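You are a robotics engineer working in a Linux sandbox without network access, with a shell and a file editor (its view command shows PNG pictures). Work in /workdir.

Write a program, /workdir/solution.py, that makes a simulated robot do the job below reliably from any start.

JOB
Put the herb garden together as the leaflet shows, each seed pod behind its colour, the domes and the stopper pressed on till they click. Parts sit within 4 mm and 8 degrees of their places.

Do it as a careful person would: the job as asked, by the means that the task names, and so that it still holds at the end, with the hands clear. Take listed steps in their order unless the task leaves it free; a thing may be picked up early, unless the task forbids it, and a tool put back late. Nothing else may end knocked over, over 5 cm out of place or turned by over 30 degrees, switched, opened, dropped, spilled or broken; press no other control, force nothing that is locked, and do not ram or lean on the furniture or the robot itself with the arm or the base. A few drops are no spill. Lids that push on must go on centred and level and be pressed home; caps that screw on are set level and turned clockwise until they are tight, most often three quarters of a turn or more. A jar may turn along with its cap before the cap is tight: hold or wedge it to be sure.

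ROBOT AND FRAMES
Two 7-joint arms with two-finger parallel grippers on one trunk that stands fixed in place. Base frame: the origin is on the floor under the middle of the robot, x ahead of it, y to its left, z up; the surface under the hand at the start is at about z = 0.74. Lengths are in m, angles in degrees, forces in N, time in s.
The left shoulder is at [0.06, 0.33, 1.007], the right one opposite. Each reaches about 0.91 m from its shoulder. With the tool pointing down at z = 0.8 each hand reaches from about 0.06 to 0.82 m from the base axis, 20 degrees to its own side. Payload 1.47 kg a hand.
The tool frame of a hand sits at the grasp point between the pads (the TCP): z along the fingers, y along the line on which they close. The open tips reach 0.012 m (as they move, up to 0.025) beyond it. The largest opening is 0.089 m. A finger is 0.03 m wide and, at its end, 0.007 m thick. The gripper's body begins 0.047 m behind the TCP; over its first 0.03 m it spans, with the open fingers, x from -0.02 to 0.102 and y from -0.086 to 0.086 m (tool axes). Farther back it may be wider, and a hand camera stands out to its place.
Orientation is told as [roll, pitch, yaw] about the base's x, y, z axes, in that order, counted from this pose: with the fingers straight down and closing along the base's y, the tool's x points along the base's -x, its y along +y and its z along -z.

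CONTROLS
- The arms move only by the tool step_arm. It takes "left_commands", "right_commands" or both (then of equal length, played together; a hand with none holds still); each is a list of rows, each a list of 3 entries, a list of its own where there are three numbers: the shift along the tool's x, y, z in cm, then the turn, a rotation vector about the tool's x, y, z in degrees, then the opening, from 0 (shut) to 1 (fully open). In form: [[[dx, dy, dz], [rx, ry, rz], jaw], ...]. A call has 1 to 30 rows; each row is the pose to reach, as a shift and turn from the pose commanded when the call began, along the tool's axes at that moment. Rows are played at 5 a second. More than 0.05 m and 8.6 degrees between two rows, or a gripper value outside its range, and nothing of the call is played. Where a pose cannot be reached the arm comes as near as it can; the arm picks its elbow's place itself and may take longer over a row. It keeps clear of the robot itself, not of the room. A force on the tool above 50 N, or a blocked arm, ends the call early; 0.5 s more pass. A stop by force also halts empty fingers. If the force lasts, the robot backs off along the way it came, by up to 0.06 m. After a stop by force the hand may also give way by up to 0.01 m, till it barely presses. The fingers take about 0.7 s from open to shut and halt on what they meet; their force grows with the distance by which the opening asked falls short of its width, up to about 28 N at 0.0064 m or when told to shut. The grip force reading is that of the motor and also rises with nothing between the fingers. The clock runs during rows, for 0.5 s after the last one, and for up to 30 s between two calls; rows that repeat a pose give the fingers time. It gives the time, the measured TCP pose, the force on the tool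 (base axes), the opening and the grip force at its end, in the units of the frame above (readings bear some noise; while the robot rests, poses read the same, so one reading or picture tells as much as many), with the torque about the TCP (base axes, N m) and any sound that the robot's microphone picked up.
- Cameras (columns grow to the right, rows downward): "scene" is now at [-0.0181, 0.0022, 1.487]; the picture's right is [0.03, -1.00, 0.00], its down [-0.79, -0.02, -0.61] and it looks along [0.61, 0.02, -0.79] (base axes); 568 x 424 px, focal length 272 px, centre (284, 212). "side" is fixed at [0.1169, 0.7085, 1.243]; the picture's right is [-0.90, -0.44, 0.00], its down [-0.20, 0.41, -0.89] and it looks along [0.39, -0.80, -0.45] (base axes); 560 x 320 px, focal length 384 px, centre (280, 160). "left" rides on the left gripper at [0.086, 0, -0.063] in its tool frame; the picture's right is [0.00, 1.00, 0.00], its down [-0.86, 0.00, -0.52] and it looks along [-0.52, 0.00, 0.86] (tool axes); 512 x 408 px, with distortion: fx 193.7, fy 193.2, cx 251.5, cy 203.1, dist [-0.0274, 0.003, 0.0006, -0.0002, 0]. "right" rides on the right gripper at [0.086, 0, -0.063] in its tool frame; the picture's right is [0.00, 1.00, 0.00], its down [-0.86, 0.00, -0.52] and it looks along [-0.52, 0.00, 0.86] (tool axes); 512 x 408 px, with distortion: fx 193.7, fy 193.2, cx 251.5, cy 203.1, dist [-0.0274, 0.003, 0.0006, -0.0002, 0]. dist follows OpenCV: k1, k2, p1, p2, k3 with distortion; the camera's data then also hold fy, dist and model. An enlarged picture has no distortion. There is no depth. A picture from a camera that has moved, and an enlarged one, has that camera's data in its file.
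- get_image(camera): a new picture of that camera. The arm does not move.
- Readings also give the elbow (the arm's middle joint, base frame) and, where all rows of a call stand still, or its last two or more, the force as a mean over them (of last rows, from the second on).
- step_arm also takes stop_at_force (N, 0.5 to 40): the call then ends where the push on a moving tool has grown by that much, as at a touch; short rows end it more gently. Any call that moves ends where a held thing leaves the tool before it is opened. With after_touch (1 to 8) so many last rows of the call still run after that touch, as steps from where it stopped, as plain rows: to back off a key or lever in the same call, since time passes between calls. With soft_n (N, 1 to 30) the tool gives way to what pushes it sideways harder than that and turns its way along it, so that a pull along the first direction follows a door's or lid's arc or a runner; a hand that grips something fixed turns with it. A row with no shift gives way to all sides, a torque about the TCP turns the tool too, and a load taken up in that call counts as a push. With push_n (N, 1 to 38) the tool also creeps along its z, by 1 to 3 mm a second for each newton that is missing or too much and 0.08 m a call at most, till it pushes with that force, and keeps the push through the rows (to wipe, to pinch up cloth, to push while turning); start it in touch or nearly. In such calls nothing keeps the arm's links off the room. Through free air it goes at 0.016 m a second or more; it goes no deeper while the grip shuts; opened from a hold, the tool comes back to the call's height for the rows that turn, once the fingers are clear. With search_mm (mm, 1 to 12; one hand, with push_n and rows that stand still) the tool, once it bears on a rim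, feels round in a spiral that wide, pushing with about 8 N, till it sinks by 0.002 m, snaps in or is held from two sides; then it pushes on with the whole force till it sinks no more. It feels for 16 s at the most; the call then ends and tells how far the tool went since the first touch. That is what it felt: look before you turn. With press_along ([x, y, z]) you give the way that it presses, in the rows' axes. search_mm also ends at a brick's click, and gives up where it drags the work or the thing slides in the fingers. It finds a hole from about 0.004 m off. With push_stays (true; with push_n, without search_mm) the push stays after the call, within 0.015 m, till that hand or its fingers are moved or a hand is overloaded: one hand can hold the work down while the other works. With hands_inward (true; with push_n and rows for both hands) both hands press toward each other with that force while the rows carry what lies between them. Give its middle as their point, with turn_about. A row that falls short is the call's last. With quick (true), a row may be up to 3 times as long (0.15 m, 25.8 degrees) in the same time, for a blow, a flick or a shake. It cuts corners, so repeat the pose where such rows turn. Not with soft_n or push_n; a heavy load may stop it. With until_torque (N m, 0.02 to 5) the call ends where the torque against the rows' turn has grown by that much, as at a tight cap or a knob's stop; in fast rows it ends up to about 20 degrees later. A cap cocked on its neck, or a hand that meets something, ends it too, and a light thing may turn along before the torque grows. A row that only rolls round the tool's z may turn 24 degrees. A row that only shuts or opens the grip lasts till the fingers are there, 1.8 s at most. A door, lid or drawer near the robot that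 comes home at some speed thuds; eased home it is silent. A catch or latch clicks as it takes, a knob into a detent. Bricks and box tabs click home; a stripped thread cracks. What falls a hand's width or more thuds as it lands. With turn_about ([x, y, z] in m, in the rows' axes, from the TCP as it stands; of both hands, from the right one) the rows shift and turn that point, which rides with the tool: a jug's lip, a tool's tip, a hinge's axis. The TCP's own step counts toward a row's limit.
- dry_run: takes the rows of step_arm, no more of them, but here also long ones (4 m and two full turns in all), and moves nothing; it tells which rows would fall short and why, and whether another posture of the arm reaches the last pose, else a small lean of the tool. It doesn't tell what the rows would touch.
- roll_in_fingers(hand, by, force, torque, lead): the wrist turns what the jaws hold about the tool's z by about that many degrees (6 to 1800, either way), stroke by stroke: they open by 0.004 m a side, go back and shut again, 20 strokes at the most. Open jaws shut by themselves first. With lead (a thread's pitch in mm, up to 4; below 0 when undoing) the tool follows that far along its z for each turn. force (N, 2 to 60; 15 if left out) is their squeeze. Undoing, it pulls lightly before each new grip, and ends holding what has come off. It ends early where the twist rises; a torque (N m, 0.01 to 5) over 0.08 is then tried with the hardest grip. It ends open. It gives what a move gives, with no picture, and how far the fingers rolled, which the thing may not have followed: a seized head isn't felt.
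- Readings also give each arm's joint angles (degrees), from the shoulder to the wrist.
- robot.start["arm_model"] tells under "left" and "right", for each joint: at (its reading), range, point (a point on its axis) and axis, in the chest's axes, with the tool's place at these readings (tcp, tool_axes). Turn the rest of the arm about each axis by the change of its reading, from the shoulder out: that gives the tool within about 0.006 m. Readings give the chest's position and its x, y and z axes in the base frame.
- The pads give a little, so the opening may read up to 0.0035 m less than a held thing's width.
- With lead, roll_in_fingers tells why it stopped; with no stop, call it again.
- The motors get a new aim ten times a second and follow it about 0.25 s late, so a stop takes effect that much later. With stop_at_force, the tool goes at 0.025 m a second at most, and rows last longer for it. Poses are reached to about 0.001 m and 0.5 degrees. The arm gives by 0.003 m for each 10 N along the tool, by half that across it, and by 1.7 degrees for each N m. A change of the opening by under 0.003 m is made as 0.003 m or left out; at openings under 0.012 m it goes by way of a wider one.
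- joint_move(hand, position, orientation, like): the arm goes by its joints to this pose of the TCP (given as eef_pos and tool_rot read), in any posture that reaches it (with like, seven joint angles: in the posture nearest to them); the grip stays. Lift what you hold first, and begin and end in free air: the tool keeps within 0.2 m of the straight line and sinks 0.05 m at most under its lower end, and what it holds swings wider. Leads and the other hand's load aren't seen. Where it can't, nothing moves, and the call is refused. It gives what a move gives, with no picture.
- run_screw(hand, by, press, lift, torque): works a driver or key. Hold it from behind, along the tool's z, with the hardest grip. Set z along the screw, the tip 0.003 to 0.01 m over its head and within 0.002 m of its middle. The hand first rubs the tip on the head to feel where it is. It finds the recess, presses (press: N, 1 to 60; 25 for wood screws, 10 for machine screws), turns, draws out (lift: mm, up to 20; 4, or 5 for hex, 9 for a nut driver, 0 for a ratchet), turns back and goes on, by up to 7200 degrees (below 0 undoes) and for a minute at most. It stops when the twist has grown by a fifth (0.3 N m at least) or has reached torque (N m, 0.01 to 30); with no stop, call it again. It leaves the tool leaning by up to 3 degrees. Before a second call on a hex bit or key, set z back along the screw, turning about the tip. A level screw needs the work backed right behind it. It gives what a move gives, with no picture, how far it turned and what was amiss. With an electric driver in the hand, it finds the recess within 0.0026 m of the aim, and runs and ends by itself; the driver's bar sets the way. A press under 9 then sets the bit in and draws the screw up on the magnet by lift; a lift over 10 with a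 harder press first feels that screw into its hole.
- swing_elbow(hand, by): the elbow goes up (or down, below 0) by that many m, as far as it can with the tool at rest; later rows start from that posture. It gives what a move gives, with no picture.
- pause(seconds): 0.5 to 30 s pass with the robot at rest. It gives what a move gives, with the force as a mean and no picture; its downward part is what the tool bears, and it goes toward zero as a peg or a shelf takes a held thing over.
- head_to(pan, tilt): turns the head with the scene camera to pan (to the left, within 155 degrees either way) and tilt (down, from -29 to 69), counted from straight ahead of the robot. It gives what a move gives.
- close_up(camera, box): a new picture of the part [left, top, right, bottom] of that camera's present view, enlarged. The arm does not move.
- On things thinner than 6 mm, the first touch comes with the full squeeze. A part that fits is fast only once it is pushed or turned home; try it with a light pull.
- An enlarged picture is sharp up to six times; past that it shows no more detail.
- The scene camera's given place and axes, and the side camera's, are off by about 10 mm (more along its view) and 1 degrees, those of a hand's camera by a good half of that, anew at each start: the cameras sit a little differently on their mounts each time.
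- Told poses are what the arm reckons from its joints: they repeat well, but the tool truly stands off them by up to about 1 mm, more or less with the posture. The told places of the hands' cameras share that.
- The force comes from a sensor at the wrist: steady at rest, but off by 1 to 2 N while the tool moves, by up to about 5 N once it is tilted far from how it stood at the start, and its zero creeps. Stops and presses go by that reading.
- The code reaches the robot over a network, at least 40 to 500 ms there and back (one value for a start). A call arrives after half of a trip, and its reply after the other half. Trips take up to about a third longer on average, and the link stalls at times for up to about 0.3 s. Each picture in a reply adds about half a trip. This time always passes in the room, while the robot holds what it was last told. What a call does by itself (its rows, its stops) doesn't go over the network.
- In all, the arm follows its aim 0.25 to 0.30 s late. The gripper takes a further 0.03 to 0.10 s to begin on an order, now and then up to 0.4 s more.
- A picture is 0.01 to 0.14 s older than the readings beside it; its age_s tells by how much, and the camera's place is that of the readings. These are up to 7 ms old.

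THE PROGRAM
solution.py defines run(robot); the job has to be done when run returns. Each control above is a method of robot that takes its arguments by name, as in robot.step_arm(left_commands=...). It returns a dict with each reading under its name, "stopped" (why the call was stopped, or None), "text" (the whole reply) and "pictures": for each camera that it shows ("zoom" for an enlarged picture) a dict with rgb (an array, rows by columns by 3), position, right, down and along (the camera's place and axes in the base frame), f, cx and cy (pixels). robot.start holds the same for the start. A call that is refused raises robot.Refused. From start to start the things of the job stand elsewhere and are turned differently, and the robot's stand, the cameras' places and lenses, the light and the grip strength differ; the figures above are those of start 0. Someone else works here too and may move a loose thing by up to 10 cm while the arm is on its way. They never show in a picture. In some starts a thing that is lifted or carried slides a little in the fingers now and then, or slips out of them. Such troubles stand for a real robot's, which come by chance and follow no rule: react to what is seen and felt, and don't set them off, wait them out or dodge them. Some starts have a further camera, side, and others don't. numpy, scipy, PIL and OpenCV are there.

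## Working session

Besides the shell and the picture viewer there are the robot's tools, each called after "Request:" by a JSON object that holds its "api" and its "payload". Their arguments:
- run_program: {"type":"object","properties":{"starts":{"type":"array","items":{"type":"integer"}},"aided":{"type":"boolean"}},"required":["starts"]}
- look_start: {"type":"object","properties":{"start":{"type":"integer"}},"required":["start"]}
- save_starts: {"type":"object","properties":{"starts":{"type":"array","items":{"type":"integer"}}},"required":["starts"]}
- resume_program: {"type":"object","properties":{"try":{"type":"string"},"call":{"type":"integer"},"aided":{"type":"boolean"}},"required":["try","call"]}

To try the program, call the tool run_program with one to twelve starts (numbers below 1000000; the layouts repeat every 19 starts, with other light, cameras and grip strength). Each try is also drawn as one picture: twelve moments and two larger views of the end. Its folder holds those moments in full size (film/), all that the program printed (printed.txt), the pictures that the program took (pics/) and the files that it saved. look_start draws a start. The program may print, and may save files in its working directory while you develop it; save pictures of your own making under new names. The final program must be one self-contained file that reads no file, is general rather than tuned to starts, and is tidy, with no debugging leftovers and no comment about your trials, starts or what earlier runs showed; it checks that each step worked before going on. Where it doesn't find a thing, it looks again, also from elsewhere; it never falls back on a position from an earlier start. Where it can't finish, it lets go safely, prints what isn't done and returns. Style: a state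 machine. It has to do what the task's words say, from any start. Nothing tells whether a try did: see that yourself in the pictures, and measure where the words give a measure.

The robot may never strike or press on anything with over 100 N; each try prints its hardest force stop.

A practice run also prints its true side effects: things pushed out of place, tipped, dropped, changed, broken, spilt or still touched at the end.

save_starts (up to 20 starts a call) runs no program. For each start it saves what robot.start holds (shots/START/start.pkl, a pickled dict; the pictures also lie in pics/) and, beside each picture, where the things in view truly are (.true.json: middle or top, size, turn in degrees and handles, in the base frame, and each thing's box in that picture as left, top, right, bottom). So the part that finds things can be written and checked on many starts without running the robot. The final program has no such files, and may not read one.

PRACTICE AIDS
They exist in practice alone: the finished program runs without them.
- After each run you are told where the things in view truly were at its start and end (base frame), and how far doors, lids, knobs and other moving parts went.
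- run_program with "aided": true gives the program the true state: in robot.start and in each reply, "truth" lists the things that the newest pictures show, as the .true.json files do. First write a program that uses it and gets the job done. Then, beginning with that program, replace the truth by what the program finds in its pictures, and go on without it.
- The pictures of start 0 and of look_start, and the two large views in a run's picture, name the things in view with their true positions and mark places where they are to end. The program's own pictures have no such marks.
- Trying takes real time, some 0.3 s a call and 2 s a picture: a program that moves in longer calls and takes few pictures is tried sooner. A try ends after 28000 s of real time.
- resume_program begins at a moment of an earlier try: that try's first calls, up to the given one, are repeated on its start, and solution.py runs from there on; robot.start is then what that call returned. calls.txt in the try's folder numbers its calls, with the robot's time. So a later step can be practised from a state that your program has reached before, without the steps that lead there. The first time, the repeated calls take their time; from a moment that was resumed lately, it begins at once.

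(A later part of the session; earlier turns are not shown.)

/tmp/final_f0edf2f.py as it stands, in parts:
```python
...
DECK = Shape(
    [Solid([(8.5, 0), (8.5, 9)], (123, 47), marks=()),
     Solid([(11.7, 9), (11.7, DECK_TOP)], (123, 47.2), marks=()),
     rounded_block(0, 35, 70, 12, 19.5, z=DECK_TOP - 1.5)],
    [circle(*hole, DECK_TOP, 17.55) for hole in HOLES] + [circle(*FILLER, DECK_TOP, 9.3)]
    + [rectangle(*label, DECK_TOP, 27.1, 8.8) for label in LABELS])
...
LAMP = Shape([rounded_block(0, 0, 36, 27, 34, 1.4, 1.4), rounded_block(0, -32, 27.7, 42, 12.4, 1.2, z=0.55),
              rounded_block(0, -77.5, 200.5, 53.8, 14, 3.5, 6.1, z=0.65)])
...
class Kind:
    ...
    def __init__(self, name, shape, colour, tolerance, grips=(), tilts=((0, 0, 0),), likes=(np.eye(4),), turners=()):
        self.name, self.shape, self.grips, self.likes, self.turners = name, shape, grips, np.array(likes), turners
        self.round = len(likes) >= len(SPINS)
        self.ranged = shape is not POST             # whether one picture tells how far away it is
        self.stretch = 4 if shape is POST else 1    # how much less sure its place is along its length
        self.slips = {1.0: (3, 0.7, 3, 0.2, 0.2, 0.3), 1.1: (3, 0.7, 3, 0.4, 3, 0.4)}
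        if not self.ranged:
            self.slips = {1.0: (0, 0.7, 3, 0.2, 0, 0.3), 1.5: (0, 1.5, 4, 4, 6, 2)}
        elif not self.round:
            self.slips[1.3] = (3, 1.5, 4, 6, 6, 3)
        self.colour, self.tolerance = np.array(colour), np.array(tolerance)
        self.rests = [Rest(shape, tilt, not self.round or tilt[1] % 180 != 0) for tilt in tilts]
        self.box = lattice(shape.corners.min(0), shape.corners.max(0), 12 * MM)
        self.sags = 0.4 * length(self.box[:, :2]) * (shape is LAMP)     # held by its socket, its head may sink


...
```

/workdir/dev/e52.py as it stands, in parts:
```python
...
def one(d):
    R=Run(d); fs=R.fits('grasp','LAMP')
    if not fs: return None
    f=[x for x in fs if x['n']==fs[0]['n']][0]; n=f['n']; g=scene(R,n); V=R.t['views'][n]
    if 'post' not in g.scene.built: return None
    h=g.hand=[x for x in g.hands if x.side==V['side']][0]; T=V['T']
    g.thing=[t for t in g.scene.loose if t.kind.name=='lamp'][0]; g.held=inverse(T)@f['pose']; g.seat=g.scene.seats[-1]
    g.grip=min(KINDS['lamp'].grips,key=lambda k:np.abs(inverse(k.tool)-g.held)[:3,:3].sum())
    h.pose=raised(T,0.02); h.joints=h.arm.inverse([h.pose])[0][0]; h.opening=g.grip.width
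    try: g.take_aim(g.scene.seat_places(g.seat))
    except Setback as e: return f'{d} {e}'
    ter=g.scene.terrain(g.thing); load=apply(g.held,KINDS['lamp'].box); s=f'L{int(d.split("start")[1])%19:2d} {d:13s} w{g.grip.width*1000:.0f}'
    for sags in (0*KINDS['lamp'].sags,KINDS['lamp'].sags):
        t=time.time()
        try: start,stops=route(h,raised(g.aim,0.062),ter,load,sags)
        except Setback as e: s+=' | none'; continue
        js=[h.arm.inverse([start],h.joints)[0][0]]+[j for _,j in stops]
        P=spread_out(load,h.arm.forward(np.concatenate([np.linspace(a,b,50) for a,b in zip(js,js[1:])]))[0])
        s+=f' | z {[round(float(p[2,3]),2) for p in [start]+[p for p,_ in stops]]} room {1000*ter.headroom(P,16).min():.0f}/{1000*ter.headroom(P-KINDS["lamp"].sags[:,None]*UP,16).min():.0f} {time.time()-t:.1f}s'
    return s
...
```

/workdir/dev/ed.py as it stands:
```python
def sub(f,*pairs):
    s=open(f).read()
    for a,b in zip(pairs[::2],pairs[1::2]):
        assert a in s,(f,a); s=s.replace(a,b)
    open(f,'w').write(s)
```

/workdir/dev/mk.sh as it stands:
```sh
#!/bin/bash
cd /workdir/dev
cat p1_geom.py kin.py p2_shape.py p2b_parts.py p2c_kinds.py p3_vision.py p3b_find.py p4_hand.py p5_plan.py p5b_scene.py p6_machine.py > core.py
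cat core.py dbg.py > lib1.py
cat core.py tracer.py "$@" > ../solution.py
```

```bash
cd /workdir/dev; python3 - <<'E'
from ed import sub
sub('p2c_kinds.py',"""* (shape is LAMP)     # held by its socket, its head may sink""","""* (shape in (DECK, LAMP))     # held off their middle, these may tip""")
E
./mk.sh; cp core.py ../solution.py; diff core.py /tmp/final_f0edf2f.py; awk 'length>120' core.py | wc -l
sed -e "s/'LAMP'/'DECK'/; s/'lamp'/'deck'/g; s/\"lamp\"/\"deck\"/g; s/if 'post' not in g.scene.built/if 'filter' not in g.scene.built/; s/g.seat=g.scene.seats\[-1\]/g.seat=[s for s in g.scene.seats if s.name=='deck'][0]/; s/raised(g.aim,0.062)/shifted(raised(g.aim,g.seat.depth+g.PEEK),-0.05*g.scene.built['tank'].pose[:3,1]-(0.03,0,0))/" e52.py > e55.py; time python3 e55.py
```

```text
430c430
<         self.sags = 0.4 * length(self.box[:, :2]) * (shape in (DECK, LAMP))     # held off their middle, these may tip
---
>         self.sags = 0.4 * length(self.box[:, :2]) * (shape is LAMP)     # held by its socket, its head may sink
0
L 0 036_start57   w12 | z [0.9, 0.9] room 45/-14 0.1s | z [0.96, 0.96] room 105/46 0.1s
L 0 040_start114  w12 | z [0.9, 0.9] room 45/-14 0.1s | z [0.96, 0.96] room 105/46 0.1s
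L 1 036_start39   w12 | z [0.9, 0.9] room 45/-14 0.1s | z [0.96, 0.96] room 105/46 0.1s
L 1 040_start115  w12 | z [0.9, 0.9] room 45/-14 0.1s | z [0.96, 0.96] room 105/46 0.1s
L 2 037_start59   w12 | z [0.9, 0.9] room 30/-28 0.1s | z [0.96, 0.96] room 92/33 0.1s
L 2 041_start116  w12 | z [0.9, 0.9] room 29/-28 0.1s | z [0.96, 0.96] room 91/33 0.1s
L 3 037_start60   w12 | z [0.88, 0.89] room 28/-31 0.1s | z [0.96, 0.96] room 100/41 0.1s
L 3 041_start117  w12 | z [0.9, 0.9] room 39/-19 0.1s | z [0.96, 0.96] room 99/41 0.1s
L 4 037_start61   w12 | z [0.88, 0.89] room 28/-30 0.1s | z [0.96, 0.96] room 105/46 0.1s
L 4 041_start118  w12 | z [0.88, 0.89] room 28/-30 0.1s | z [0.96, 0.96] room 105/46 0.1s
L 5 037_start62   w12 | z [0.88, 0.89] room 29/-27 0.1s | z [0.96, 0.96] room 105/47 0.1s
L 5 039_start100  w12 | z [0.88, 0.89] room 29/-28 0.1s | z [0.96, 0.96] room 105/47 0.1s
L 5 041_start119  w12 | z [0.88, 0.89] room 29/-27 0.1s | z [0.96, 0.96] room 105/47 0.1s
L 5 044_start138  w12 | z [0.88, 0.89] room 29/-27 0.1s | z [0.96, 0.96] room 105/47 0.1s
L 6 037_start63   w12 | z [0.88, 0.89] room 35/-22 0.1s | z [0.94, 0.94] room 85/30 0.1s
L 6 039_start101  w12 | z [0.88, 0.89] room 35/-22 0.1s | z [0.94, 0.94] room 85/30 0.1s
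L 6 041_start120  w12 | z [0.88, 0.89] room 35/-22 0.1s | z [0.94, 0.94] room 85/30 0.1s
L 6 044_start139  w12 | z [0.88, 0.89] room 35/-22 0.1s | z [0.94, 0.94] room 85/30 0.1s
L 7 037_start64   w12 | z [0.9, 0.9] room 45/-14 0.1s | z [0.96, 0.96] room 105/47 0.1s
L 7 039_start102  w12 | z [0.9, 0.9] room 45/-13 0.1s | z [0.96, 0.96] room 105/47 0.1s
L 7 041_start121  w12 | z [0.9, 0.9] room 45/-14 0.1s | z [0.96, 0.96] room 105/47 0.1s
L 8 036_start46   w12 | z [0.9, 0.9] room 39/-20 0.1s | z [0.96, 0.96] room 99/40 0.1s
L 8 039_start103  w12 | z [0.9, 0.9] room 39/-20 0.1s | z [0.96, 0.96] room 99/40 0.1s
L 8 041_start122  w12 | z [0.9, 0.9] room 38/-20 0.1s | z [0.96, 0.96] room 98/39 0.1s
L 9 037_start66   w12 | z [0.9, 0.9] room 45/-14 0.1s | z [0.96, 0.96] room 105/46 0.1s
L 9 039_start104  w12 | z [0.9, 0.9] room 45/-14 0.1s | z [0.96, 0.96] room 105/46 0.1s
L 9 044_start142  w12 | z [0.9, 0.9] room 45/-14 0.1s | z [0.96, 0.96] room 105/46 0.1s
L10 036_start67   w12 | z [0.88, 0.89] room 33/-25 0.1s | z [0.94, 0.94] room 85/28 0.1s
L10 039_start105  w12 | z [0.88, 0.89] room 33/-24 0.1s | z [0.94, 0.94] room 85/28 0.1s
L10 044_start143  w12 | z [0.88, 0.89] room 32/-24 0.1s | z [0.94, 0.94] room 85/28 0.1s
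L11 036_start49   w12 | z [0.9, 0.9] room 45/-14 0.1s | z [0.96, 0.96] room 105/46 0.1s
L11 039_start106  w12 | z [0.9, 0.9] room 45/-14 0.1s | z [0.96, 0.96] room 105/47 0.1s
L12 039_start107  w12 | z [0.88, 0.89] room 30/-28 0.1s | z [0.96, 0.96] room 105/47 0.1s
L13 036_start51   w12 | z [0.88, 0.88, 0.89] room 31/-23 0.2s | z [0.94, 0.94, 0.94] room 85/29 0.2s
L13 040_start108  w12 | z [0.88, 0.88, 0.89] room 32/-23 0.2s | z [0.94, 0.94, 0.94] room 85/29 0.2s
L13 044_start146  w12 | z [0.88, 0.88, 0.89] room 32/-23 0.2s | z [0.94, 0.94, 0.94] room 85/29 0.2s
L13 044_start165  w12 | z [0.88, 0.88, 0.89] room 32/-23 0.2s | z [0.94, 0.94, 0.94] room 85/29 0.2s
L14 036_start52   w12 | z [0.88, 0.89] room 28/-31 0.1s | z [0.96, 0.96] room 100/41 0.1s
L14 040_start109  w12 | z [0.88, 0.89] room 29/-29 0.1s | z [0.96, 0.96] room 100/42 0.1s
L14 044_start147  w12 | z [0.88, 0.89] room 29/-29 0.1s | z [0.96, 0.96] room 100/42 0.1s
L15 036_start53   w12 | z [0.88, 0.89] room 34/-24 0.1s | z [0.96, 0.96] room 105/47 0.1s
L15 040_start110  w12 | z [0.88, 0.89] room 35/-23 0.1s | z [0.96, 0.96] room 105/48 0.1s
L15 041_start110  w12 | z [0.88, 0.89] room 33/-24 0.1s | z [0.96, 0.96] room 105/47 0.1s
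L16 040_start111  w12 | z [0.9, 0.9] room 45/-14 0.1s | z [0.96, 0.96] room 105/46 0.1s
L17 037_start55   w12 | z [0.88, 0.89] room 28/-29 0.1s | z [0.96, 0.96] room 105/46 0.1s
L17 040_start112  w12 | z [0.88, 0.89] room 28/-29 0.1s | z [0.96, 0.96] room 105/46 0.1s
L18 040_start113  w12 | z [0.88, 0.89] room 28/-30 0.1s | z [0.96, 0.96] room 105/47 0.1s
real	0m9.530s
user	0m16.757s
sys	0m0.744s
```

```bash
cd /workdir/runs; ls 044_start146 | head -20 | tr '\n' ' '; cat 044_start146/printed.txt | head; cat 043_start146/printed.txt | head; grep -n -i -B6 -A2 "slipped\|left the" 044_start146/log.txt | cut -c1-220 | head -70; grep -n -i -B5 -A1 "slipped\|left the" 044_start138/log.txt | cut -c1-220 | head -30
```

```text
calls.txt f060_survey.jpg f063_approach.jpg f066_grasp.jpg f083_survey.jpg f089_approach.jpg f092_grasp.jpg f099_align.jpg f102_align.jpg f104_align.jpg f106_align.jpg f113_check.jpg f121_check.jpg f124_approach.jpg f127_grasp.jpg f135_align.jpg f138_align.jpg f140_align.jpg f147_check.jpg f161_survey.jpg [66] filter: the part is not where it was
[458] The herb garden is put together.
deck: the part slipped out of the fingers
deck: the part slipped out of the fingers
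basil basket: the part is not where it was
lamp: the part does not go in
lamp: the part does not go in
lamp: the part does not go in
lamp: the part does not go in
lamp: the part does not go in
lamp: the part does not go in
lamp: the part does not go in
354-    412 grasp    POST    q0.82 n129 d[-1.15 -0.11  0.    0.    0.    0.11]
355-    412 grasp    POST    q0.82 n129 d[-1.15 -0.11  0.    0.    0.    0.11]
356-    412 grasp    POST    q0.55 n125 d[ 5.45  3.31  0.    0.   -0.   -0.07]
357-    415 grasp    lift True dF[-0.2 -0.1 -1. ]
358-    call 415 width 24.1
359:call 416 step_arm heard None stopped stopped in row 4 (right hand): the held thing left the tool; the commanded pose is now the measured one
360:post: the part slipped out of the fingers
361-[416 619s cpu84] recover
```

```bash
cd /workdir/dev; grep -n "class Hand" -A175 core.py | sed -n 1,190p
```

```text
984:class Hand:
985-    """One arm with its gripper and camera."""
986-
987-    FLIP = np.diag([-1.0, 1.0, -1.0])
988-
989-    def __init__(self, robot, side):
990-        self.robot, self.side, start = robot, side, robot.start
991-        self.sign = 1 if side == "left" else -1
992-        self.arm = Kinematics(start["arm_model"][side], pose(start["chest position"], np.array(start["chest axes"]).T))
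993-        self.jaw, self.held_width, self.clicked = FULL_OPENING, 0.0, False
994-        self.read(start)
995-        picture = start["pictures"][side]
996-        self.lens = inverse(self.pose) @ camera_pose(picture)
997-        self.focal, self.centre = picture["f"], np.array([picture["cx"], picture["cy"]])
998-        self.size = np.array(picture["rgb"].shape[1::-1])
999-        self.mount, self.wood, self.calibrated = np.eye(4), None, False
1000-
1001-    @property
1002-    def height(self):
1003-        return self.pose[2, 3]
1004-
1005-    @property
1006-    def pads(self):
1007-        """A level frame between the ends of the fingers, with x toward the camera's side."""
1008-        return flat_pose(*apply(self.pose, (0, 0, tip_reach(self.opening) - 6 * MM)), bearing(self.pose[:3, 0]))
1009-
1010-    def read(self, reply, asked=None):
1011-        """Takes in a reply.  Moves count from `goal`: the pose asked for if it was reached, else the one read."""
1012-        angles = Rotation.from_euler("xyz", reply[self.side + "_tool_rot"], degrees=True)
1013-        self.pose = pose(reply[self.side + "_eef_pos"], angles.as_matrix() @ self.FLIP)
1014-        self.joints = np.array(reply[self.side + "_joint angles"])
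1015-        self.force = np.array(reply[self.side + "_force"])
1016-        self.opening = reply[self.side + "_grip_width"]
1017-        self.stopped = reply.get("stopped")
1018-        reached = asked is not None and not self.stopped and length(asked[:3, 3] - self.pose[:3, 3]) < 2.5 * MM
1019-        self.goal = asked if reached and length(turn_vector(asked[:3, :3].T @ self.pose[:3, :3])) < 1 else self.pose
1020-        self.clicked |= any(word in str(reply.get("heard")) for word in ("snap", "click"))
1021-        if self.held_width and self.opening < self.held_width / 2:
1022-            self.held_width = 0.0
1023-            raise Setback("the part slipped out of the fingers")
1024-
1025-    def move(self, target=None, jaw=None, step=0.04, rest=1, **options):
1026-        """Goes straight to a pose, in rows no longer than `step`, and rests there for some rows."""
1027-        target = self.goal if target is None else target
1028-        self.jaw = self.jaw if jaw is None else min(jaw, FULL_OPENING)
1029-        way = inverse(self.goal) @ target
1030-        shift, twist = way[:3, 3], turn_vector(way[:3, :3])
1031-        count = max(1, math.ceil(length(shift) / step), math.ceil(length(twist) / 8))
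1032-        shares = np.minimum(np.arange(1, count + rest + 1) / count, 1)[:30]
1033-        rows = [[(100 * share * shift).tolist(), (share * twist).tolist(), self.jaw / FULL_OPENING] for share in shares]
1034-        self.read(self.robot.step_arm(**{self.side + "_commands": rows}, **options), None if options else target)
1035-        if self.stopped and not options:
1036-            raise Setback(f"the {self.side} hand was stopped: {self.stopped}")
1037-        if count > 30 and not self.stopped:
1038-            self.move(target, None, step, rest, **options)
1039-        elif not options and self.goal is not target:
1040-            self.read(self.robot.pause(seconds=0.5), target)
1041-
1042-    def lower(self, height, force=3.0):
1043-        """Goes gently straight down toward a height; tells whether it met something on the way."""
1044-        self.move(raised(self.goal, height - self.goal[2, 3]), step=4 * MM, stop_at_force=force)
1045-        return bool(self.stopped)
1046-
1047-    def lift(self, height, idle):
1048-        """Lifts what it holds, unless a short pull shows that more hangs on it; tells whether it did."""
1049-        start = self.pose
1050-        self.move(raised(start, 6 * MM), step=4 * MM, rest=3)
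1051-        free = self.force[2] > idle[2] - 3
1052-        self.move(raised(start, height * free), step=0.01, rest=0)
1053-        return free
1054-
1055-    def press(self, force, idle, **options):
1056-        """Presses straight down on what it touches, then eases off; `idle` is the force read in free air."""
1057-        down = (self.pose[:3, :3].T @ -UP).tolist()
1058-        self.move(rest=9, push_n=float(np.clip(force + idle[2], 1, 38)), press_along=down, **options)
1059-        self.move(rest=7, push_n=float(max(1, 1 + idle[2])), press_along=down)
1060-
1061-    def swing(self, target, joints, splits=3):
1062-        """Goes to a pose by the joints, into the posture nearest to the given one, if need be in stages."""
1063-        angles = Rotation.from_matrix(target[:3, :3] @ self.FLIP).as_euler("xyz", degrees=True)
1064-        try:
1065-            reply = self.robot.joint_move(hand=self.side, position=target[:3, 3].tolist(),
1066-                                          orientation=angles.tolist(), like=joints.tolist())
1067-        except self.robot.Refused:
1068-            if not splits:
1069-                return self.move(target)
1070-            halfway = (self.joints + joints) / 2
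1071-            self.swing(self.arm.forward(halfway[None])[0][0], halfway, splits - 1)
1072-            return self.swing(target, joints, splits - 1)
1073-        self.read(reply, target)
1074-        if self.stopped:
1075-            raise Setback(f"the {self.side} hand was stopped: {self.stopped}")
1076-
1077-    def picture(self, box):
1078-        reply = self.robot.close_up(camera=self.side, box=[int(round(edge)) for edge in box])
1079-        return View(reply["pictures"]["zoom"], self)
1080-
1081-    def look(self, point, radius):
1082-        """An enlarged picture of what lies round a point."""
1083-        seen = apply(inverse(self.pose @ self.lens @ self.mount), point)
1084-        depth = max(seen[2], 0.03)
1085-        half = np.clip(2 * self.focal * radius / depth / self.size[1], 1 / 6, 1) * self.size / 2
1086-        middle = np.clip(self.centre + self.focal * seen[:2] / depth, half, self.size - half)
1087-        return self.picture([*(middle - half), *(middle + half)])
1088-
1089-
1090-# ----------------------------------------------------------------------------------------------
1091-# Room to move
1092-# ----------------------------------------------------------------------------------------------
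1093-
1094-
1095-@functools.lru_cache(maxsize=64)
1096-def hand_points(opening):
1097-    """Points all over the fingers, the gripper, its camera and the wrist, in the tool's frame."""
1098-    boxes = [((x - a / 2, y - b / 2, z), (x + a / 2, y + b / 2, z + c), 4 + b / 4)
1099-             for x, y, z, a, b, c in finger_boxes(opening)]
1100-    boxes += [((-20, -55, -80), (102, 55, -47), 11), ((-40, -55, -170), (55, 55, -77), 16),
1101-              ((-65, -65, -300), (65, 65, -170), 30)]
1102-    return MM * np.concatenate([lattice(*box) for box in boxes])
1103-
1104-
1105-class Terrain:
1106-    """The heights of all that stands on the table, as they are and widened by several margins."""
1107-
1108-    CELL, CORNER, SIZE = 2 * MM, np.array([0.0, -0.9]), (560, 900)
1109-    PLOT = 4    # cells to the side of a plot, the unit of coarser maps
1110-    MARGINS = (2, 4, 8, 16, 28)
1111-    COSTS = np.array([np.inf, 1.0, 0.5, 0.2, 0.05, 0.0])
1112-
1113-    def __init__(self, fixtures, things):
1114-        heights = np.full(self.SIZE, TABLE, np.float32)
1115-        triangles = np.concatenate([np.zeros((0, 3, 3))] + [apply(t.pose, t.shape.triangles) for t in things])
1116-        for triangle in triangles[np.argsort(triangles[..., 2].max(1))]:
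1117-            cv2.fillConvexPoly(heights, self.cells(triangle)[:, ::-1].astype(np.int32), triangle[:, 2].max())
1118-        self.heights = np.maximum(heights, fixtures)
1119-        self.widened = [cv2.dilate(self.heights, disc(round(margin * MM / self.CELL))) for margin in self.MARGINS]
1120-
1121-    @classmethod
1122-    def cells(cls, points):
1123-        return np.clip(((points[..., :2] - cls.CORNER) / cls.CELL).round(), 0, np.subtract(cls.SIZE, 1)).astype(int)
1124-
1125-    @classmethod
1126-    def plots(cls, height):
1127-        """The middles of all plots, at a height."""
1128-        index = np.dstack(np.indices(np.floor_divide(cls.SIZE, cls.PLOT)))
1129-        return np.insert((index + 0.5) * cls.PLOT * cls.CELL + cls.CORNER, 2, height, -1)
1130-
1131-    def headroom(self, points, margin=None):
1132-        """How far each set of points (last but one axis) stays above the terrain."""
1133-        heights = self.heights if margin is None else self.widened[self.MARGINS.index(margin)]
1134-        return (points[..., 2] - heights[tuple(np.moveaxis(self.cells(points), -1, 0))]).min(-1)
1135-
1136-    def crowding(self, points):
1137-        """A cost for each set of points that grows as they come nearer to anything."""
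1138-        return self.COSTS[sum(self.headroom(points, margin) > 0.5 * MM for margin in self.MARGINS)]
1139-
1140-
1141-def map_fixtures(views, things):
1142-    """Heights of the large things on the table that are no parts of the kit.
1143-
1144-    They stand where no view shows the ground, and reach up as far as no view sees past them.
1145-    """
1146-    layers = [np.where(covered(view, things, 5), np.nan, bareness(view)) for view in views]
1147-    bare = best_sample(views, layers, Terrain.plots(TABLE))
1148-    standing = ndimage.binary_opening(ndimage.binary_closing(bare < 0.3), np.ones((5, 5)))
1149-    heights = np.zeros(standing.shape, np.float32)
1150-    for z in TABLE + np.arange(0, 0.28, 0.02):
1151-        standing &= ~ndimage.binary_opening(best_sample(views, layers, Terrain.plots(z)) > 0.3)
1152-        heights[standing] = z + 0.02
1153-    return np.kron(heights, np.ones((Terrain.PLOT,) * 2, np.float32))
1154-
1155-
1156-def map_floors(views, things):
1157-    """For each plot, the height of the open table or open tray that the views show there; else NaN."""
1158-    masks = [np.where(covered(view, things, 2), np.nan, 1.0) for view in views]
1159-    wood, tray = (best_sample(views, [mask * likeness(view, *ground) for view, mask in zip(views, masks)],
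```

```bash
cd /workdir/runs; sed -n 88,125p 043_start146/calls.txt | tr '\n' ';'; echo; grep -h "slipped" 0[345]*/printed.txt | sort | uniq -c; grep -l "slipped" 0[345]*/printed.txt | tr '\n' ' '; echo; for f in 0[234]*/log.txt; do grep -H "left the tool" $f | cut -c1-150; done | head -30
```

```text
88 163.3 s step_arm;89 165.9 s step_arm;90 168.2 s step_arm;91 169.1 s step_arm;92 170.5 s step_arm;93 170.7 s close_up;94 173.7 s joint_move;95 176.1 s step_arm;96 176.2 s close_up;97 177.5 s step_arm;98 180.5 s step_arm;99 180.7 s close_up;100 182.4 s step_arm;101 184.1 s step_arm;102 185.1 s step_arm;103 186.0 s step_arm;104 187.3 s step_arm;105 188.9 s step_arm;106 191.2 s joint_move;107 192.8 s step_arm;108 192.9 s close_up;109 195.3 s joint_move;110 196.5 s step_arm;111 196.7 s close_up;112 199.1 s joint_move;113 200.3 s step_arm;114 202.0 s joint_move;115 203.3 s step_arm;116 203.4 s close_up;117 205.7 s joint_move;118 207.0 s step_arm;119 207.1 s close_up;120 217.8 s joint_move;121 219.0 s step_arm;122 222.1 s joint_move;123 224.1 s step_arm;124 224.2 s close_up;125 226.7 s joint_move;
      1 [104] deck: the part slipped out of the fingers
      1 [135] deck: the part slipped out of the fingers
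      1 [141] basil basket: the part slipped out of the fingers
      1 [145] basil basket: the part slipped out of the fingers
      1 [148] basil basket: the part slipped out of the fingers
      1 [167] chive basket: the part slipped out of the fingers
      1 [171] chive basket: the part slipped out of the fingers
      1 [188] thyme basket: the part slipped out of the fingers
      1 [233] chive pod: the part slipped out of the fingers
      1 [238] basil pod: the part slipped out of the fingers
      1 [257] chive pod: the part slipped out of the fingers
      1 [259] chive pod: the part slipped out of the fingers
      1 [314] chive pod: the part slipped out of the fingers
      1 [353] stopper: the part slipped out of the fingers
      1 [371] thyme dome: the part slipped out of the fingers
      1 [382] basil dome: the part slipped out of the fingers
      1 [386] thyme dome: the part slipped out of the fingers
      1 [392] post: the part slipped out of the fingers
      1 [416] post: the part slipped out of the fingers
      1 [476] lamp: the part slipped out of the fingers
      1 [524] lamp: the part slipped out of the fingers
      1 [561] lamp: the part slipped out of the fingers
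      1 [566] lamp: the part slipped out of the fingers
      1 [673] post: the part slipped out of the fingers
      1 [73] filter: the part slipped out of the fingers
      1 [74] filter: the part slipped out of the fingers
      1 [818] lamp: the part slipped out of the fingers
      2 deck: the part slipped out of the fingers
      1 filter: the part slipped out of the fingers
      1 post: the part slipped out of the fingers
034_start2/printed.txt 034_start3/printed.txt 034_start4/printed.txt 034_start5/printed.txt 035_start48/printed.txt 037_start61/printed.txt 038_start61/printed.txt 038_start74/printed.txt 038_start78/printed.txt 038_start79/printed.txt 038_start81/printed.txt 038_start83/printed.txt 038_start85/printed.txt 043_start146/printed.txt 044_start138/printed.txt 048_start144/printed.txt 052_start166/printed.txt 
029_start32/log.txt:call 135 joint_move heard None stopped stopped (left hand): the held thing left the tool; the commanded pose is now the measured o
029_start32/log.txt:call 183 joint_move heard None stopped stopped (left hand): the held thing left the tool; the commanded pose is now the measured o
035_start48/log.txt:call 135 step_arm heard None stopped stopped in row 5 (left hand): the held thing left the tool; the commanded pose is now the mea
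037_start61/log.txt:call 392 step_arm heard None stopped stopped in row 1 (right hand): the held thing left the tool; the commanded pose is now the me
038_start83/log.txt:call 566 step_arm heard None stopped stopped in row 2 (right hand): the held thing left the tool; the commanded pose is now the me
044_start138/log.txt:call 416 step_arm heard None stopped stopped in row 4 (right hand): the held thing left the tool; the commanded pose is now the m
```

```bash
cd /workdir; md5sum solution.py dev/core.py
```

```text
f55511071b10abd52a44dd56776fe311  solution.py
f55511071b10abd52a44dd56776fe311  dev/core.py
```

Request:
{"api": "run_program", "payload": {"starts": [168,169,170,171,172,173,174,175]}}

```text
start 168: the program ran to its end; ended at 1162 s after 697 calls; force stops 0; side effects: none; picture: runs/054_start168/film.png
truly, at the start (base frame, m): herb garden tank middle [0.531, 0.058, 0.775], turned -174.0 degrees; filter cartridge middle [0.635, 0.401, 0.77], turned -88.0 degrees; grow deck middle [0.529, 0.264, 0.76], turned 2.0 degrees; net basket middle [0.409, 0.393, 0.766], turned -88.0 degrees; basil seed pod middle [0.385, -0.299, 0.772], turned -92.0 degrees; net basket middle [0.485, 0.396, 0.766], turned -88.0 degrees; chive seed pod middle [0.389, -0.174, 0.772], turned -92.0 degrees; net basket middle [0.561, 0.398, 0.766], turned -88.0 degrees; thyme seed pod middle [0.387, -0.236, 0.772], turned -92.0 degrees; lamp post middle [0.504, -0.386, 0.752], turned -92.0 degrees; grow lamp middle [0.537, -0.295, 0.761], turned 178.0 degrees; sprouting dome middle [0.633, -0.18, 0.761], turned -92.0 degrees; sprouting dome middle [0.556, -0.177, 0.761], turned -92.0 degrees; sprouting dome middle [0.466, -0.174, 0.761], turned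 -92.0 degrees; filler stopper middle [0.454, -0.33, 0.755], turned -92.0 degrees; brown parts tray middle [0.507, -0.274, 0.747], turned -92.0 degrees
truly, at the end (base frame, m): herb garden tank middle [0.532, 0.106, 0.775], turned -178.0 degrees; filter cartridge middle [0.57, 0.098, 0.773], turned -85.0 degrees; grow deck middle [0.532, 0.12, 0.818], turned -178.0 degrees; net basket middle [0.456, 0.127, 0.804], turned -134.0 degrees; basil seed pod middle [0.605, 0.133, 0.814], turned -105.0 degrees; net basket middle [0.606, 0.133, 0.804], turned -178.0 degrees; chive seed pod middle [0.531, 0.129, 0.814], turned -76.0 degrees; net basket middle [0.531, 0.129, 0.804], turned -133.0 degrees; thyme seed pod middle [0.457, 0.126, 0.814], turned -60.0 degrees; lamp post middle [0.546, -0.036, 0.787], turned -176.0 degrees; grow lamp middle [0.537, -0.295, 0.761], turned 178.0 degrees; sprouting dome middle [0.531, 0.129, 0.834], turned -59.0 degrees; sprouting dome middle [0.456, 0.127, 0.834], turned -74.0 degrees; sprouting dome middle [0.606, 0.133, 0.834], turned -74.0 degrees; filler stopper middle [0.421, 0.085, 0.817], turned -119.0 degrees; brown parts tray middle [0.526, 0.319, 0.747], turned -88.0 degrees
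lamp: the post is not where it was
lamp: the post is not where it was
lamp: the part meets nothing in its place
lamp: the part meets nothing in its place
lamp: the part meets nothing in its place
lamp: the part meets nothing in its place
lamp: the part meets nothing in its place
lamp: the part meets nothing in its place
lamp: the part meets nothing in its place
lamp: the part meets nothing in its place
lamp: the part meets nothing in its place
lamp: the part meets nothing in its place
lamp: the part meets nothing in its place
lamp: the part meets nothing in its place
Not done: lamp

start 169: the program ran to its end; ended at 716 s after 445 calls; force stops 0; side effects: none; picture: runs/054_start169/film.png
truly, at the start (base frame, m): herb garden tank middle [0.528, 0.089, 0.775], turned 2.0 degrees; filter cartridge middle [0.643, 0.46, 0.77], turned -91.0 degrees; grow deck middle [0.529, 0.33, 0.76], turned -1.0 degrees; net basket middle [0.416, 0.465, 0.766], turned -91.0 degrees; basil seed pod middle [0.41, -0.255, 0.772], turned -90.0 degrees; net basket middle [0.492, 0.463, 0.766], turned -91.0 degrees; chive seed pod middle [0.41, -0.13, 0.772], turned -90.0 degrees; net basket middle [0.568, 0.462, 0.766], turned -91.0 degrees; thyme seed pod middle [0.41, -0.192, 0.772], turned -90.0 degrees; lamp post middle [0.532, -0.337, 0.752], turned -90.0 degrees; grow lamp middle [0.562, -0.246, 0.761], turned 180.0 degrees; sprouting dome middle [0.654, -0.127, 0.761], turned -90.0 degrees; sprouting dome middle [0.587, -0.114, 0.761], turned -148.0 degrees; sprouting dome middle [0.487, -0.127, 0.761], turned -90.0 degrees; filler stopper middle [0.48, -0.283, 0.755], turned -90.0 degrees; brown parts tray middle [0.532, -0.225, 0.747], turned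 -90.0 degrees
truly, at the end (base frame, m): herb garden tank middle [0.529, 0.09, 0.775], turned 3.0 degrees; filter cartridge middle [0.492, 0.096, 0.774], turned -178.0 degrees; grow deck middle [0.529, 0.076, 0.818], turned 3.0 degrees; net basket middle [0.604, 0.069, 0.804], turned -132.0 degrees; basil seed pod middle [0.454, 0.062, 0.814], turned -58.0 degrees; net basket middle [0.529, 0.067, 0.804], turned -147.0 degrees; chive seed pod middle [0.53, 0.067, 0.814], turned -69.0 degrees; net basket middle [0.454, 0.062, 0.804], turned -164.0 degrees; thyme seed pod middle [0.604, 0.069, 0.814], turned -57.0 degrees; lamp post middle [0.526, 0.149, 0.865], turned -177.0 degrees; grow lamp middle [0.528, 0.102, 0.948], turned 3.0 degrees; sprouting dome middle [0.604, 0.069, 0.834], turned -102.0 degrees; sprouting dome middle [0.529, 0.067, 0.834], turned -69.0 degrees; sprouting dome middle [0.454, 0.062, 0.834], turned -73.0 degrees; filler stopper middle [0.639, 0.113, 0.817], turned -133.0 degrees; brown parts tray middle [0.53, 0.385, 0.747], turned -91.0 degrees
filter: the fingers met something on their way down
The herb garden is put together.

start 170: the program ran to its end; ended at 696 s after 429 calls; force stops 0; side effects: none; picture: runs/054_start170/film.png
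truly, at the start (base frame, m): herb garden tank middle [0.52, 0.058, 0.775], turned -1.0 degrees; filter cartridge middle [0.649, 0.422, 0.77], turned -91.0 degrees; grow deck middle [0.535, 0.291, 0.76], turned -1.0 degrees; net basket middle [0.422, 0.425, 0.766], turned -91.0 degrees; basil seed pod middle [0.41, -0.255, 0.772], turned -90.0 degrees; net basket middle [0.498, 0.424, 0.766], turned -91.0 degrees; chive seed pod middle [0.41, -0.13, 0.772], turned -90.0 degrees; net basket middle [0.574, 0.423, 0.766], turned -91.0 degrees; thyme seed pod middle [0.41, -0.192, 0.772], turned -90.0 degrees; lamp post middle [0.532, -0.337, 0.752], turned -90.0 degrees; grow lamp middle [0.562, -0.246, 0.761], turned 180.0 degrees; sprouting dome middle [0.654, -0.127, 0.761], turned -90.0 degrees; sprouting dome middle [0.582, -0.114, 0.761], turned -45.0 degrees; sprouting dome middle [0.487, -0.127, 0.761], turned -90.0 degrees; filler stopper middle [0.48, -0.283, 0.755], turned -90.0 degrees; brown parts tray middle [0.532, -0.225, 0.747], turned -90.0 degrees
truly, at the end (base frame, m): herb garden tank middle [0.528, 0.057, 0.775], turned 0.0 degrees; filter cartridge middle [0.491, 0.066, 0.773], turned -136.0 degrees; grow deck middle [0.527, 0.043, 0.818], turned 0.0 degrees; net basket middle [0.602, 0.032, 0.804], turned -135.0 degrees; basil seed pod middle [0.452, 0.033, 0.814], turned -63.0 degrees; net basket middle [0.452, 0.034, 0.804], turned -167.0 degrees; chive seed pod middle [0.527, 0.032, 0.814], turned -75.0 degrees; net basket middle [0.527, 0.033, 0.804], turned -134.0 degrees; thyme seed pod middle [0.602, 0.032, 0.814], turned -60.0 degrees; lamp post middle [0.528, 0.116, 0.865], turned -180.0 degrees; grow lamp middle [0.528, 0.07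, 0.948], turned 0.0 degrees; sprouting dome middle [0.527, 0.033, 0.834], turned -46.0 degrees; sprouting dome middle [0.602, 0.032, 0.834], turned -31.0 degrees; sprouting dome middle [0.452, 0.034, 0.834], turned -76.0 degrees; filler stopper middle [0.639, 0.074, 0.817], turned 15.0 degrees; brown parts tray middle [0.536, 0.346, 0.747], turned -91.0 degrees
The herb garden is put together.

start 171: the program ran to its end; ended at 696 s after 458 calls; force stops 0; side effects: none; picture: runs/054_start171/film.png
truly, at the start (base frame, m): herb garden tank middle [0.582, -0.07, 0.775], turned -90.0 degrees; filter cartridge middle [0.623, 0.33, 0.77], turned -87.0 degrees; grow deck middle [0.519, 0.191, 0.76], turned 3.0 degrees; net basket middle [0.396, 0.317, 0.766], turned -87.0 degrees; basil seed pod middle [0.388, -0.4, 0.772], turned -91.0 degrees; net basket middle [0.472, 0.321, 0.766], turned -87.0 degrees; chive seed pod middle [0.389, -0.275, 0.772], turned -91.0 degrees; net basket middle [0.548, 0.326, 0.766], turned -87.0 degrees; thyme seed pod middle [0.388, -0.337, 0.772], turned -91.0 degrees; lamp post middle [0.509, -0.484, 0.752], turned -91.0 degrees; grow lamp middle [0.54, -0.393, 0.761], turned 179.0 degrees; sprouting dome middle [0.633, -0.275, 0.761], turned -91.0 degrees; sprouting dome middle [0.556, -0.274, 0.761], turned -91.0 degrees; sprouting dome middle [0.466, -0.273, 0.761], turned -91.0 degrees; filler stopper middle [0.457, -0.429, 0.755], turned -91.0 degrees; brown parts tray middle [0.51, -0.372, 0.747], turned -91.0 degrees
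truly, at the end (base frame, m): herb garden tank middle [0.591, -0.068, 0.775], turned -90.0 degrees; filter cartridge middle [0.6, -0.031, 0.773], turned 105.0 degrees; grow deck middle [0.577, -0.069, 0.818], turned -90.0 degrees; net basket middle [0.566, -0.144, 0.804], turned -16.0 degrees; basil seed pod middle [0.566, 0.005, 0.814], turned -50.0 degrees; net basket middle [0.566, 0.006, 0.804], turned -119.0 degrees; chive seed pod middle [0.566, -0.069, 0.814], turned -78.0 degrees; net basket middle [0.566, -0.069, 0.804], turned -109.0 degrees; thyme seed pod middle [0.566, -0.144, 0.814], turned -76.0 degrees; lamp post middle [0.649, -0.068, 0.865], turned 90.0 degrees; grow lamp middle [0.603, -0.069, 0.948], turned -90.0 degrees; sprouting dome middle [0.566, -0.144, 0.834], turned -66.0 degrees; sprouting dome middle [0.566, -0.069, 0.834], turned -45.0 degrees; sprouting dome middle [0.566, 0.006, 0.834], turned -60.0 degrees; filler stopper middle [0.608, -0.181, 0.817], turned -60.0 degrees; brown parts tray middle [0.51, -0.372, 0.747], turned -91.0 degrees
chive dome: the fingers met something on their way down
The herb garden is put together.

start 172: the program ran to its end; ended at 783 s after 497 calls; force stops 0; side effects: none; picture: runs/054_start172/film.png
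truly, at the start (base frame, m): herb garden tank middle [0.504, 0.152, 0.775], turned 22.0 degrees; filter cartridge middle [0.649, 0.527, 0.77], turned -88.0 degrees; grow deck middle [0.541, 0.39, 0.76], turned 2.0 degrees; net basket middle [0.422, 0.519, 0.766], turned -88.0 degrees; basil seed pod middle [0.411, -0.224, 0.772], turned -85.0 degrees; net basket middle [0.498, 0.522, 0.766], turned -88.0 degrees; chive seed pod middle [0.4, -0.099, 0.772], turned -85.0 degrees; net basket middle [0.574, 0.524, 0.766], turned -88.0 degrees; thyme seed pod middle [0.406, -0.161, 0.772], turned -85.0 degrees; lamp post middle [0.54, -0.294, 0.752], turned -85.0 degrees; grow lamp middle [0.562, -0.201, 0.761], turned -175.0 degrees; sprouting dome middle [0.643, -0.074, 0.761], turned -85.0 degrees; sprouting dome middle [0.566, -0.081, 0.761], turned -85.0 degrees; sprouting dome middle [0.476, -0.089, 0.761], turned -85.0 degrees; filler stopper middle [0.483, -0.245, 0.755], turned -85.0 degrees; brown parts tray middle [0.53, -0.183, 0.747], turned -85.0 degrees
truly, at the end (base frame, m): herb garden tank middle [0.509, 0.156, 0.775], turned 22.0 degrees; filter cartridge middle [0.472, 0.15, 0.773], turned -152.0 degrees; grow deck middle [0.514, 0.144, 0.818], turned 22.0 degrees; net basket middle [0.448, 0.106, 0.804], turned -159.0 degrees; basil seed pod middle [0.448, 0.105, 0.814], turned -64.0 degrees; net basket middle [0.517, 0.135, 0.804], turned -143.0 degrees; chive seed pod middle [0.516, 0.134, 0.814], turned -62.0 degrees; net basket middle [0.587, 0.162, 0.804], turned -85.0 degrees; thyme seed pod middle [0.587, 0.161, 0.814], turned -47.0 degrees; lamp post middle [0.488, 0.211, 0.865], turned 22.0 degrees; grow lamp middle [0.505, 0.168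, 0.948], turned 22.0 degrees; sprouting dome middle [0.517, 0.135, 0.834], turned -67.0 degrees; sprouting dome middle [0.448, 0.106, 0.834], turned -78.0 degrees; sprouting dome middle [0.587, 0.162, 0.834], turned -56.0 degrees; filler stopper middle [0.606, 0.214, 0.817], turned 28.0 degrees; brown parts tray middle [0.539, 0.445, 0.747], turned -88.0 degrees
deck: the part slipped out of the fingers
deck: the fingers met something on their way down
thyme dome: no hand can take the part to its place
The herb garden is put together.

start 173: the program ran to its end; ended at 786 s after 416 calls; force stops 0; side effects: none; picture: runs/054_start173/film.png
truly, at the start (base frame, m): herb garden tank middle [0.529, 0.104, 0.775], turned 166.0 degrees; filter cartridge middle [0.633, 0.459, 0.77], turned -94.0 degrees; grow deck middle [0.512, 0.334, 0.76], turned -4.0 degrees; net basket middle [0.406, 0.475, 0.766], turned -94.0 degrees; basil seed pod middle [0.409, -0.255, 0.772], turned -90.0 degrees; net basket middle [0.482, 0.469, 0.766], turned -94.0 degrees; chive seed pod middle [0.41, -0.13, 0.772], turned -90.0 degrees; net basket middle [0.558, 0.464, 0.766], turned -94.0 degrees; thyme seed pod middle [0.41, -0.192, 0.772], turned -90.0 degrees; lamp post middle [0.531, -0.337, 0.752], turned -90.0 degrees; grow lamp middle [0.561, -0.246, 0.761], turned 180.0 degrees; sprouting dome middle [0.654, -0.127, 0.761], turned -90.0 degrees; sprouting dome middle [0.577, -0.127, 0.761], turned -90.0 degrees; sprouting dome middle [0.499, -0.138, 0.761], turned -22.0 degrees; filler stopper middle [0.479, -0.283, 0.755], turned -90.0 degrees; brown parts tray middle [0.531, -0.225, 0.747], turned -90.0 degrees
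truly, at the end (base frame, m): herb garden tank middle [0.534, 0.104, 0.775], turned 165.0 degrees; filter cartridge middle [0.57, 0.086, 0.774], turned -109.0 degrees; grow deck middle [0.538, 0.117, 0.818], turned 166.0 degrees; net basket middle [0.467, 0.145, 0.804], turned -140.0 degrees; basil seed pod middle [0.612, 0.108, 0.814], turned -44.0 degrees; net basket middle [0.539, 0.127, 0.804], turned -168.0 degrees; chive seed pod middle [0.539, 0.126, 0.814], turned -60.0 degrees; net basket middle [0.612, 0.108, 0.804], turned -106.0 degrees; thyme seed pod middle [0.466, 0.145, 0.814], turned -61.0 degrees; lamp post middle [0.519, 0.048, 0.865], turned 165.0 degrees; grow lamp middle [0.531, 0.093, 0.948], turned 165.0 degrees; sprouting dome middle [0.467, 0.145, 0.834], turned -59.0 degrees; sprouting dome middle [0.539, 0.127, 0.834], turned -59.0 degrees; sprouting dome middle [0.612, 0.108, 0.834], turned 8.0 degrees; filler stopper middle [0.422, 0.115, 0.817], turned -135.0 degrees; brown parts tray middle [0.515, 0.389, 0.747], turned -94.0 degrees
The herb garden is put together.

start 174: the program ran to its end; ended at 628 s after 421 calls; force stops 0; side effects: none; picture: runs/054_start174/film.png
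truly, at the start (base frame, m): herb garden tank middle [0.513, 0.099, 0.775], turned 178.0 degrees; filter cartridge middle [0.653, 0.459, 0.77], turned -92.0 degrees; grow deck middle [0.536, 0.331, 0.76], turned -2.0 degrees; net basket middle [0.426, 0.468, 0.766], turned -92.0 degrees; basil seed pod middle [0.418, -0.25, 0.772], turned -82.0 degrees; net basket middle [0.502, 0.465, 0.766], turned -92.0 degrees; chive seed pod middle [0.4, -0.126, 0.772], turned -82.0 degrees; net basket middle [0.578, 0.462, 0.766], turned -92.0 degrees; thyme seed pod middle [0.409, -0.188, 0.772], turned -82.0 degrees; lamp post middle [0.551, -0.313, 0.752], turned -82.0 degrees; grow lamp middle [0.567, -0.219, 0.761], turned -172.0 degrees; sprouting dome middle [0.641, -0.088, 0.761], turned -82.0 degrees; sprouting dome middle [0.565, -0.099, 0.761], turned -82.0 degrees; sprouting dome middle [0.461, -0.107, 0.761], turned -167.0 degrees; filler stopper middle [0.491, -0.268, 0.755], turned -82.0 degrees; brown parts tray middle [0.535, -0.203, 0.747], turned -82.0 degrees
truly, at the end (base frame, m): herb garden tank middle [0.518, 0.097, 0.775], turned 177.0 degrees; filter cartridge middle [0.556, 0.087, 0.773], turned -95.0 degrees; grow deck middle [0.519, 0.11, 0.818], turned 177.0 degrees; net basket middle [0.518, 0.12, 0.804], turned -159.0 degrees; basil seed pod middle [0.593, 0.116, 0.814], turned -40.0 degrees; net basket middle [0.444, 0.123, 0.804], turned -139.0 degrees; chive seed pod middle [0.519, 0.12, 0.814], turned -85.0 degrees; net basket middle [0.593, 0.117, 0.804], turned -98.0 degrees; thyme seed pod middle [0.445, 0.123, 0.814], turned -54.0 degrees; lamp post middle [0.515, 0.039, 0.865], turned 177.0 degrees; grow lamp middle [0.517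, 0.085, 0.948], turned 177.0 degrees; sprouting dome middle [0.444, 0.123, 0.834], turned -55.0 degrees; sprouting dome middle [0.518, 0.12, 0.834], turned -69.0 degrees; sprouting dome middle [0.593, 0.117, 0.834], turned -140.0 degrees; filler stopper middle [0.405, 0.085, 0.817], turned -114.0 degrees; brown parts tray middle [0.538, 0.386, 0.747], turned -92.0 degrees
The herb garden is put together.

start 175: the program ran to its end; ended at 632 s after 420 calls; force stops 0; side effects: none; picture: runs/054_start175/film.png
truly, at the start (base frame, m): herb garden tank middle [0.55, 0.078, 0.775], turned -3.0 degrees; filter cartridge middle [0.667, 0.444, 0.77], turned -89.0 degrees; grow deck middle [0.558, 0.308, 0.76], turned 1.0 degrees; net basket middle [0.44, 0.439, 0.766], turned -89.0 degrees; basil seed pod middle [0.434, -0.293, 0.772], turned -90.0 degrees; net basket middle [0.516, 0.441, 0.766], turned -89.0 degrees; chive seed pod middle [0.433, -0.168, 0.772], turned -90.0 degrees; net basket middle [0.592, 0.442, 0.766], turned -89.0 degrees; thyme seed pod middle [0.433, -0.23, 0.772], turned -90.0 degrees; lamp post middle [0.556, -0.374, 0.752], turned -90.0 degrees; grow lamp middle [0.586, -0.282, 0.761], turned -180.0 degrees; sprouting dome middle [0.677, -0.163, 0.761], turned -90.0 degrees; sprouting dome middle [0.6, -0.163, 0.761], turned -90.0 degrees; sprouting dome middle [0.521, -0.153, 0.761], turned 39.0 degrees; filler stopper middle [0.504, -0.32, 0.755], turned -90.0 degrees; brown parts tray middle [0.556, -0.262, 0.747], turned -90.0 degrees
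truly, at the end (base frame, m): herb garden tank middle [0.557, 0.08, 0.775], turned -2.0 degrees; filter cartridge middle [0.521, 0.09, 0.773], turned 179.0 degrees; grow deck middle [0.556, 0.067, 0.818], turned -2.0 degrees; net basket middle [0.48, 0.059, 0.804], turned -177.0 degrees; basil seed pod middle [0.48, 0.06, 0.814], turned -93.0 degrees; net basket middle [0.555, 0.057, 0.804], turned -168.0 degrees; chive seed pod middle [0.555, 0.057, 0.814], turned -77.0 degrees; net basket middle [0.63, 0.053, 0.804], turned -121.0 degrees; thyme seed pod middle [0.629, 0.054, 0.814], turned -107.0 degrees; lamp post middle [0.559, 0.139, 0.865], turned 178.0 degrees; grow lamp middle [0.558, 0.093, 0.948], turned -2.0 degrees; sprouting dome middle [0.63, 0.053, 0.834], turned -62.0 degrees; sprouting dome middle [0.555, 0.057, 0.834], turned -62.0 degrees; sprouting dome middle [0.48, 0.059, 0.834], turned 66.0 degrees; filler stopper middle [0.669, 0.093, 0.817], turned -122.0 degrees; brown parts tray middle [0.557, 0.363, 0.747], turned -89.0 degrees
The herb garden is put together.
```

```bash
cd /workdir; grep -c . runs/054_start168/calls.txt; sed -n 355,470p runs/054_start168/calls.txt | awk '{printf "%s:%s:%s ", $1,int($2),substr($4,1,5)}'; ls runs/054_start168/film
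```

```text
696
355:622:step_ 356:625:joint 357:626:step_ 358:626:close 359:628:step_ 360:629:step_ 361:630:close 362:631:step_ 363:633:step_ 364:636:step_ 365:638:step_ 366:640:step_ 367:641:step_ 368:642:close 369:645:joint 370:647:step_ 371:647:close 372:649:step_ 373:651:step_ 374:651:close 375:653:step_ 376:655:step_ 377:656:step_ 378:658:step_ 379:661:joint 380:663:joint 381:664:step_ 382:665:close 383:666:step_ 384:668:step_ 385:669:step_ 386:671:step_ 387:671:close 388:673:step_ 389:674:step_ 390:674:close 391:676:step_ 392:678:pause 393:678:close 394:680:step_ 395:681:pause 396:682:step_ 397:685:step_ 398:688:step_ 399:689:step_ 400:692:step_ 401:694:step_ 402:695:step_ 403:698:step_ 404:701:step_ 405:702:step_ 406:705:step_ 407:707:step_ 408:708:step_ 409:711:step_ 410:714:step_ 411:715:step_ 412:718:step_ 413:720:step_ 414:722:step_ 415:724:step_ 416:724:close 417:728:joint 418:729:step_ 419:729:close 420:731:step_ 421:734:step_ 422:735:close 423:737:step_ 424:739:step_ 425:740:step_ 426:742:step_ 427:745:joint 428:747:step_ 429:747:close 430:749:step_ 431:750:step_ 432:751:close 433:753:step_ 434:754:joint 435:755:step_ 436:755:close 437:757:step_ 438:760:joint 439:763:step_ 440:766:step_ 441:767:step_ 442:769:step_ 443:771:joint 444:773:step_ 445:773:close 446:776:joint 447:777:step_ 448:778:close 449:779:joint 450:781:step_ 451:781:close 452:784:joint 453:785:step_ 454:785:close 455:787:joint 456:789:step_ 457:791:joint 458:792:step_ 459:793:close 460:795:joint 461:797:step_ 462:797:close 463:799:joint 464:802:step_ 465:802:close 466:804:joint 467:806:step_ 468:806:close 469:815:joint 470:817:step_ 00_0s.png
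01_39s.png
02_80s.png
03_146s.png
04_208s.png
05_289s.png
06_399s.png
07_552s.png
08_758s.png
09_887s.png
10_1039s.png
11_1162s.png
```

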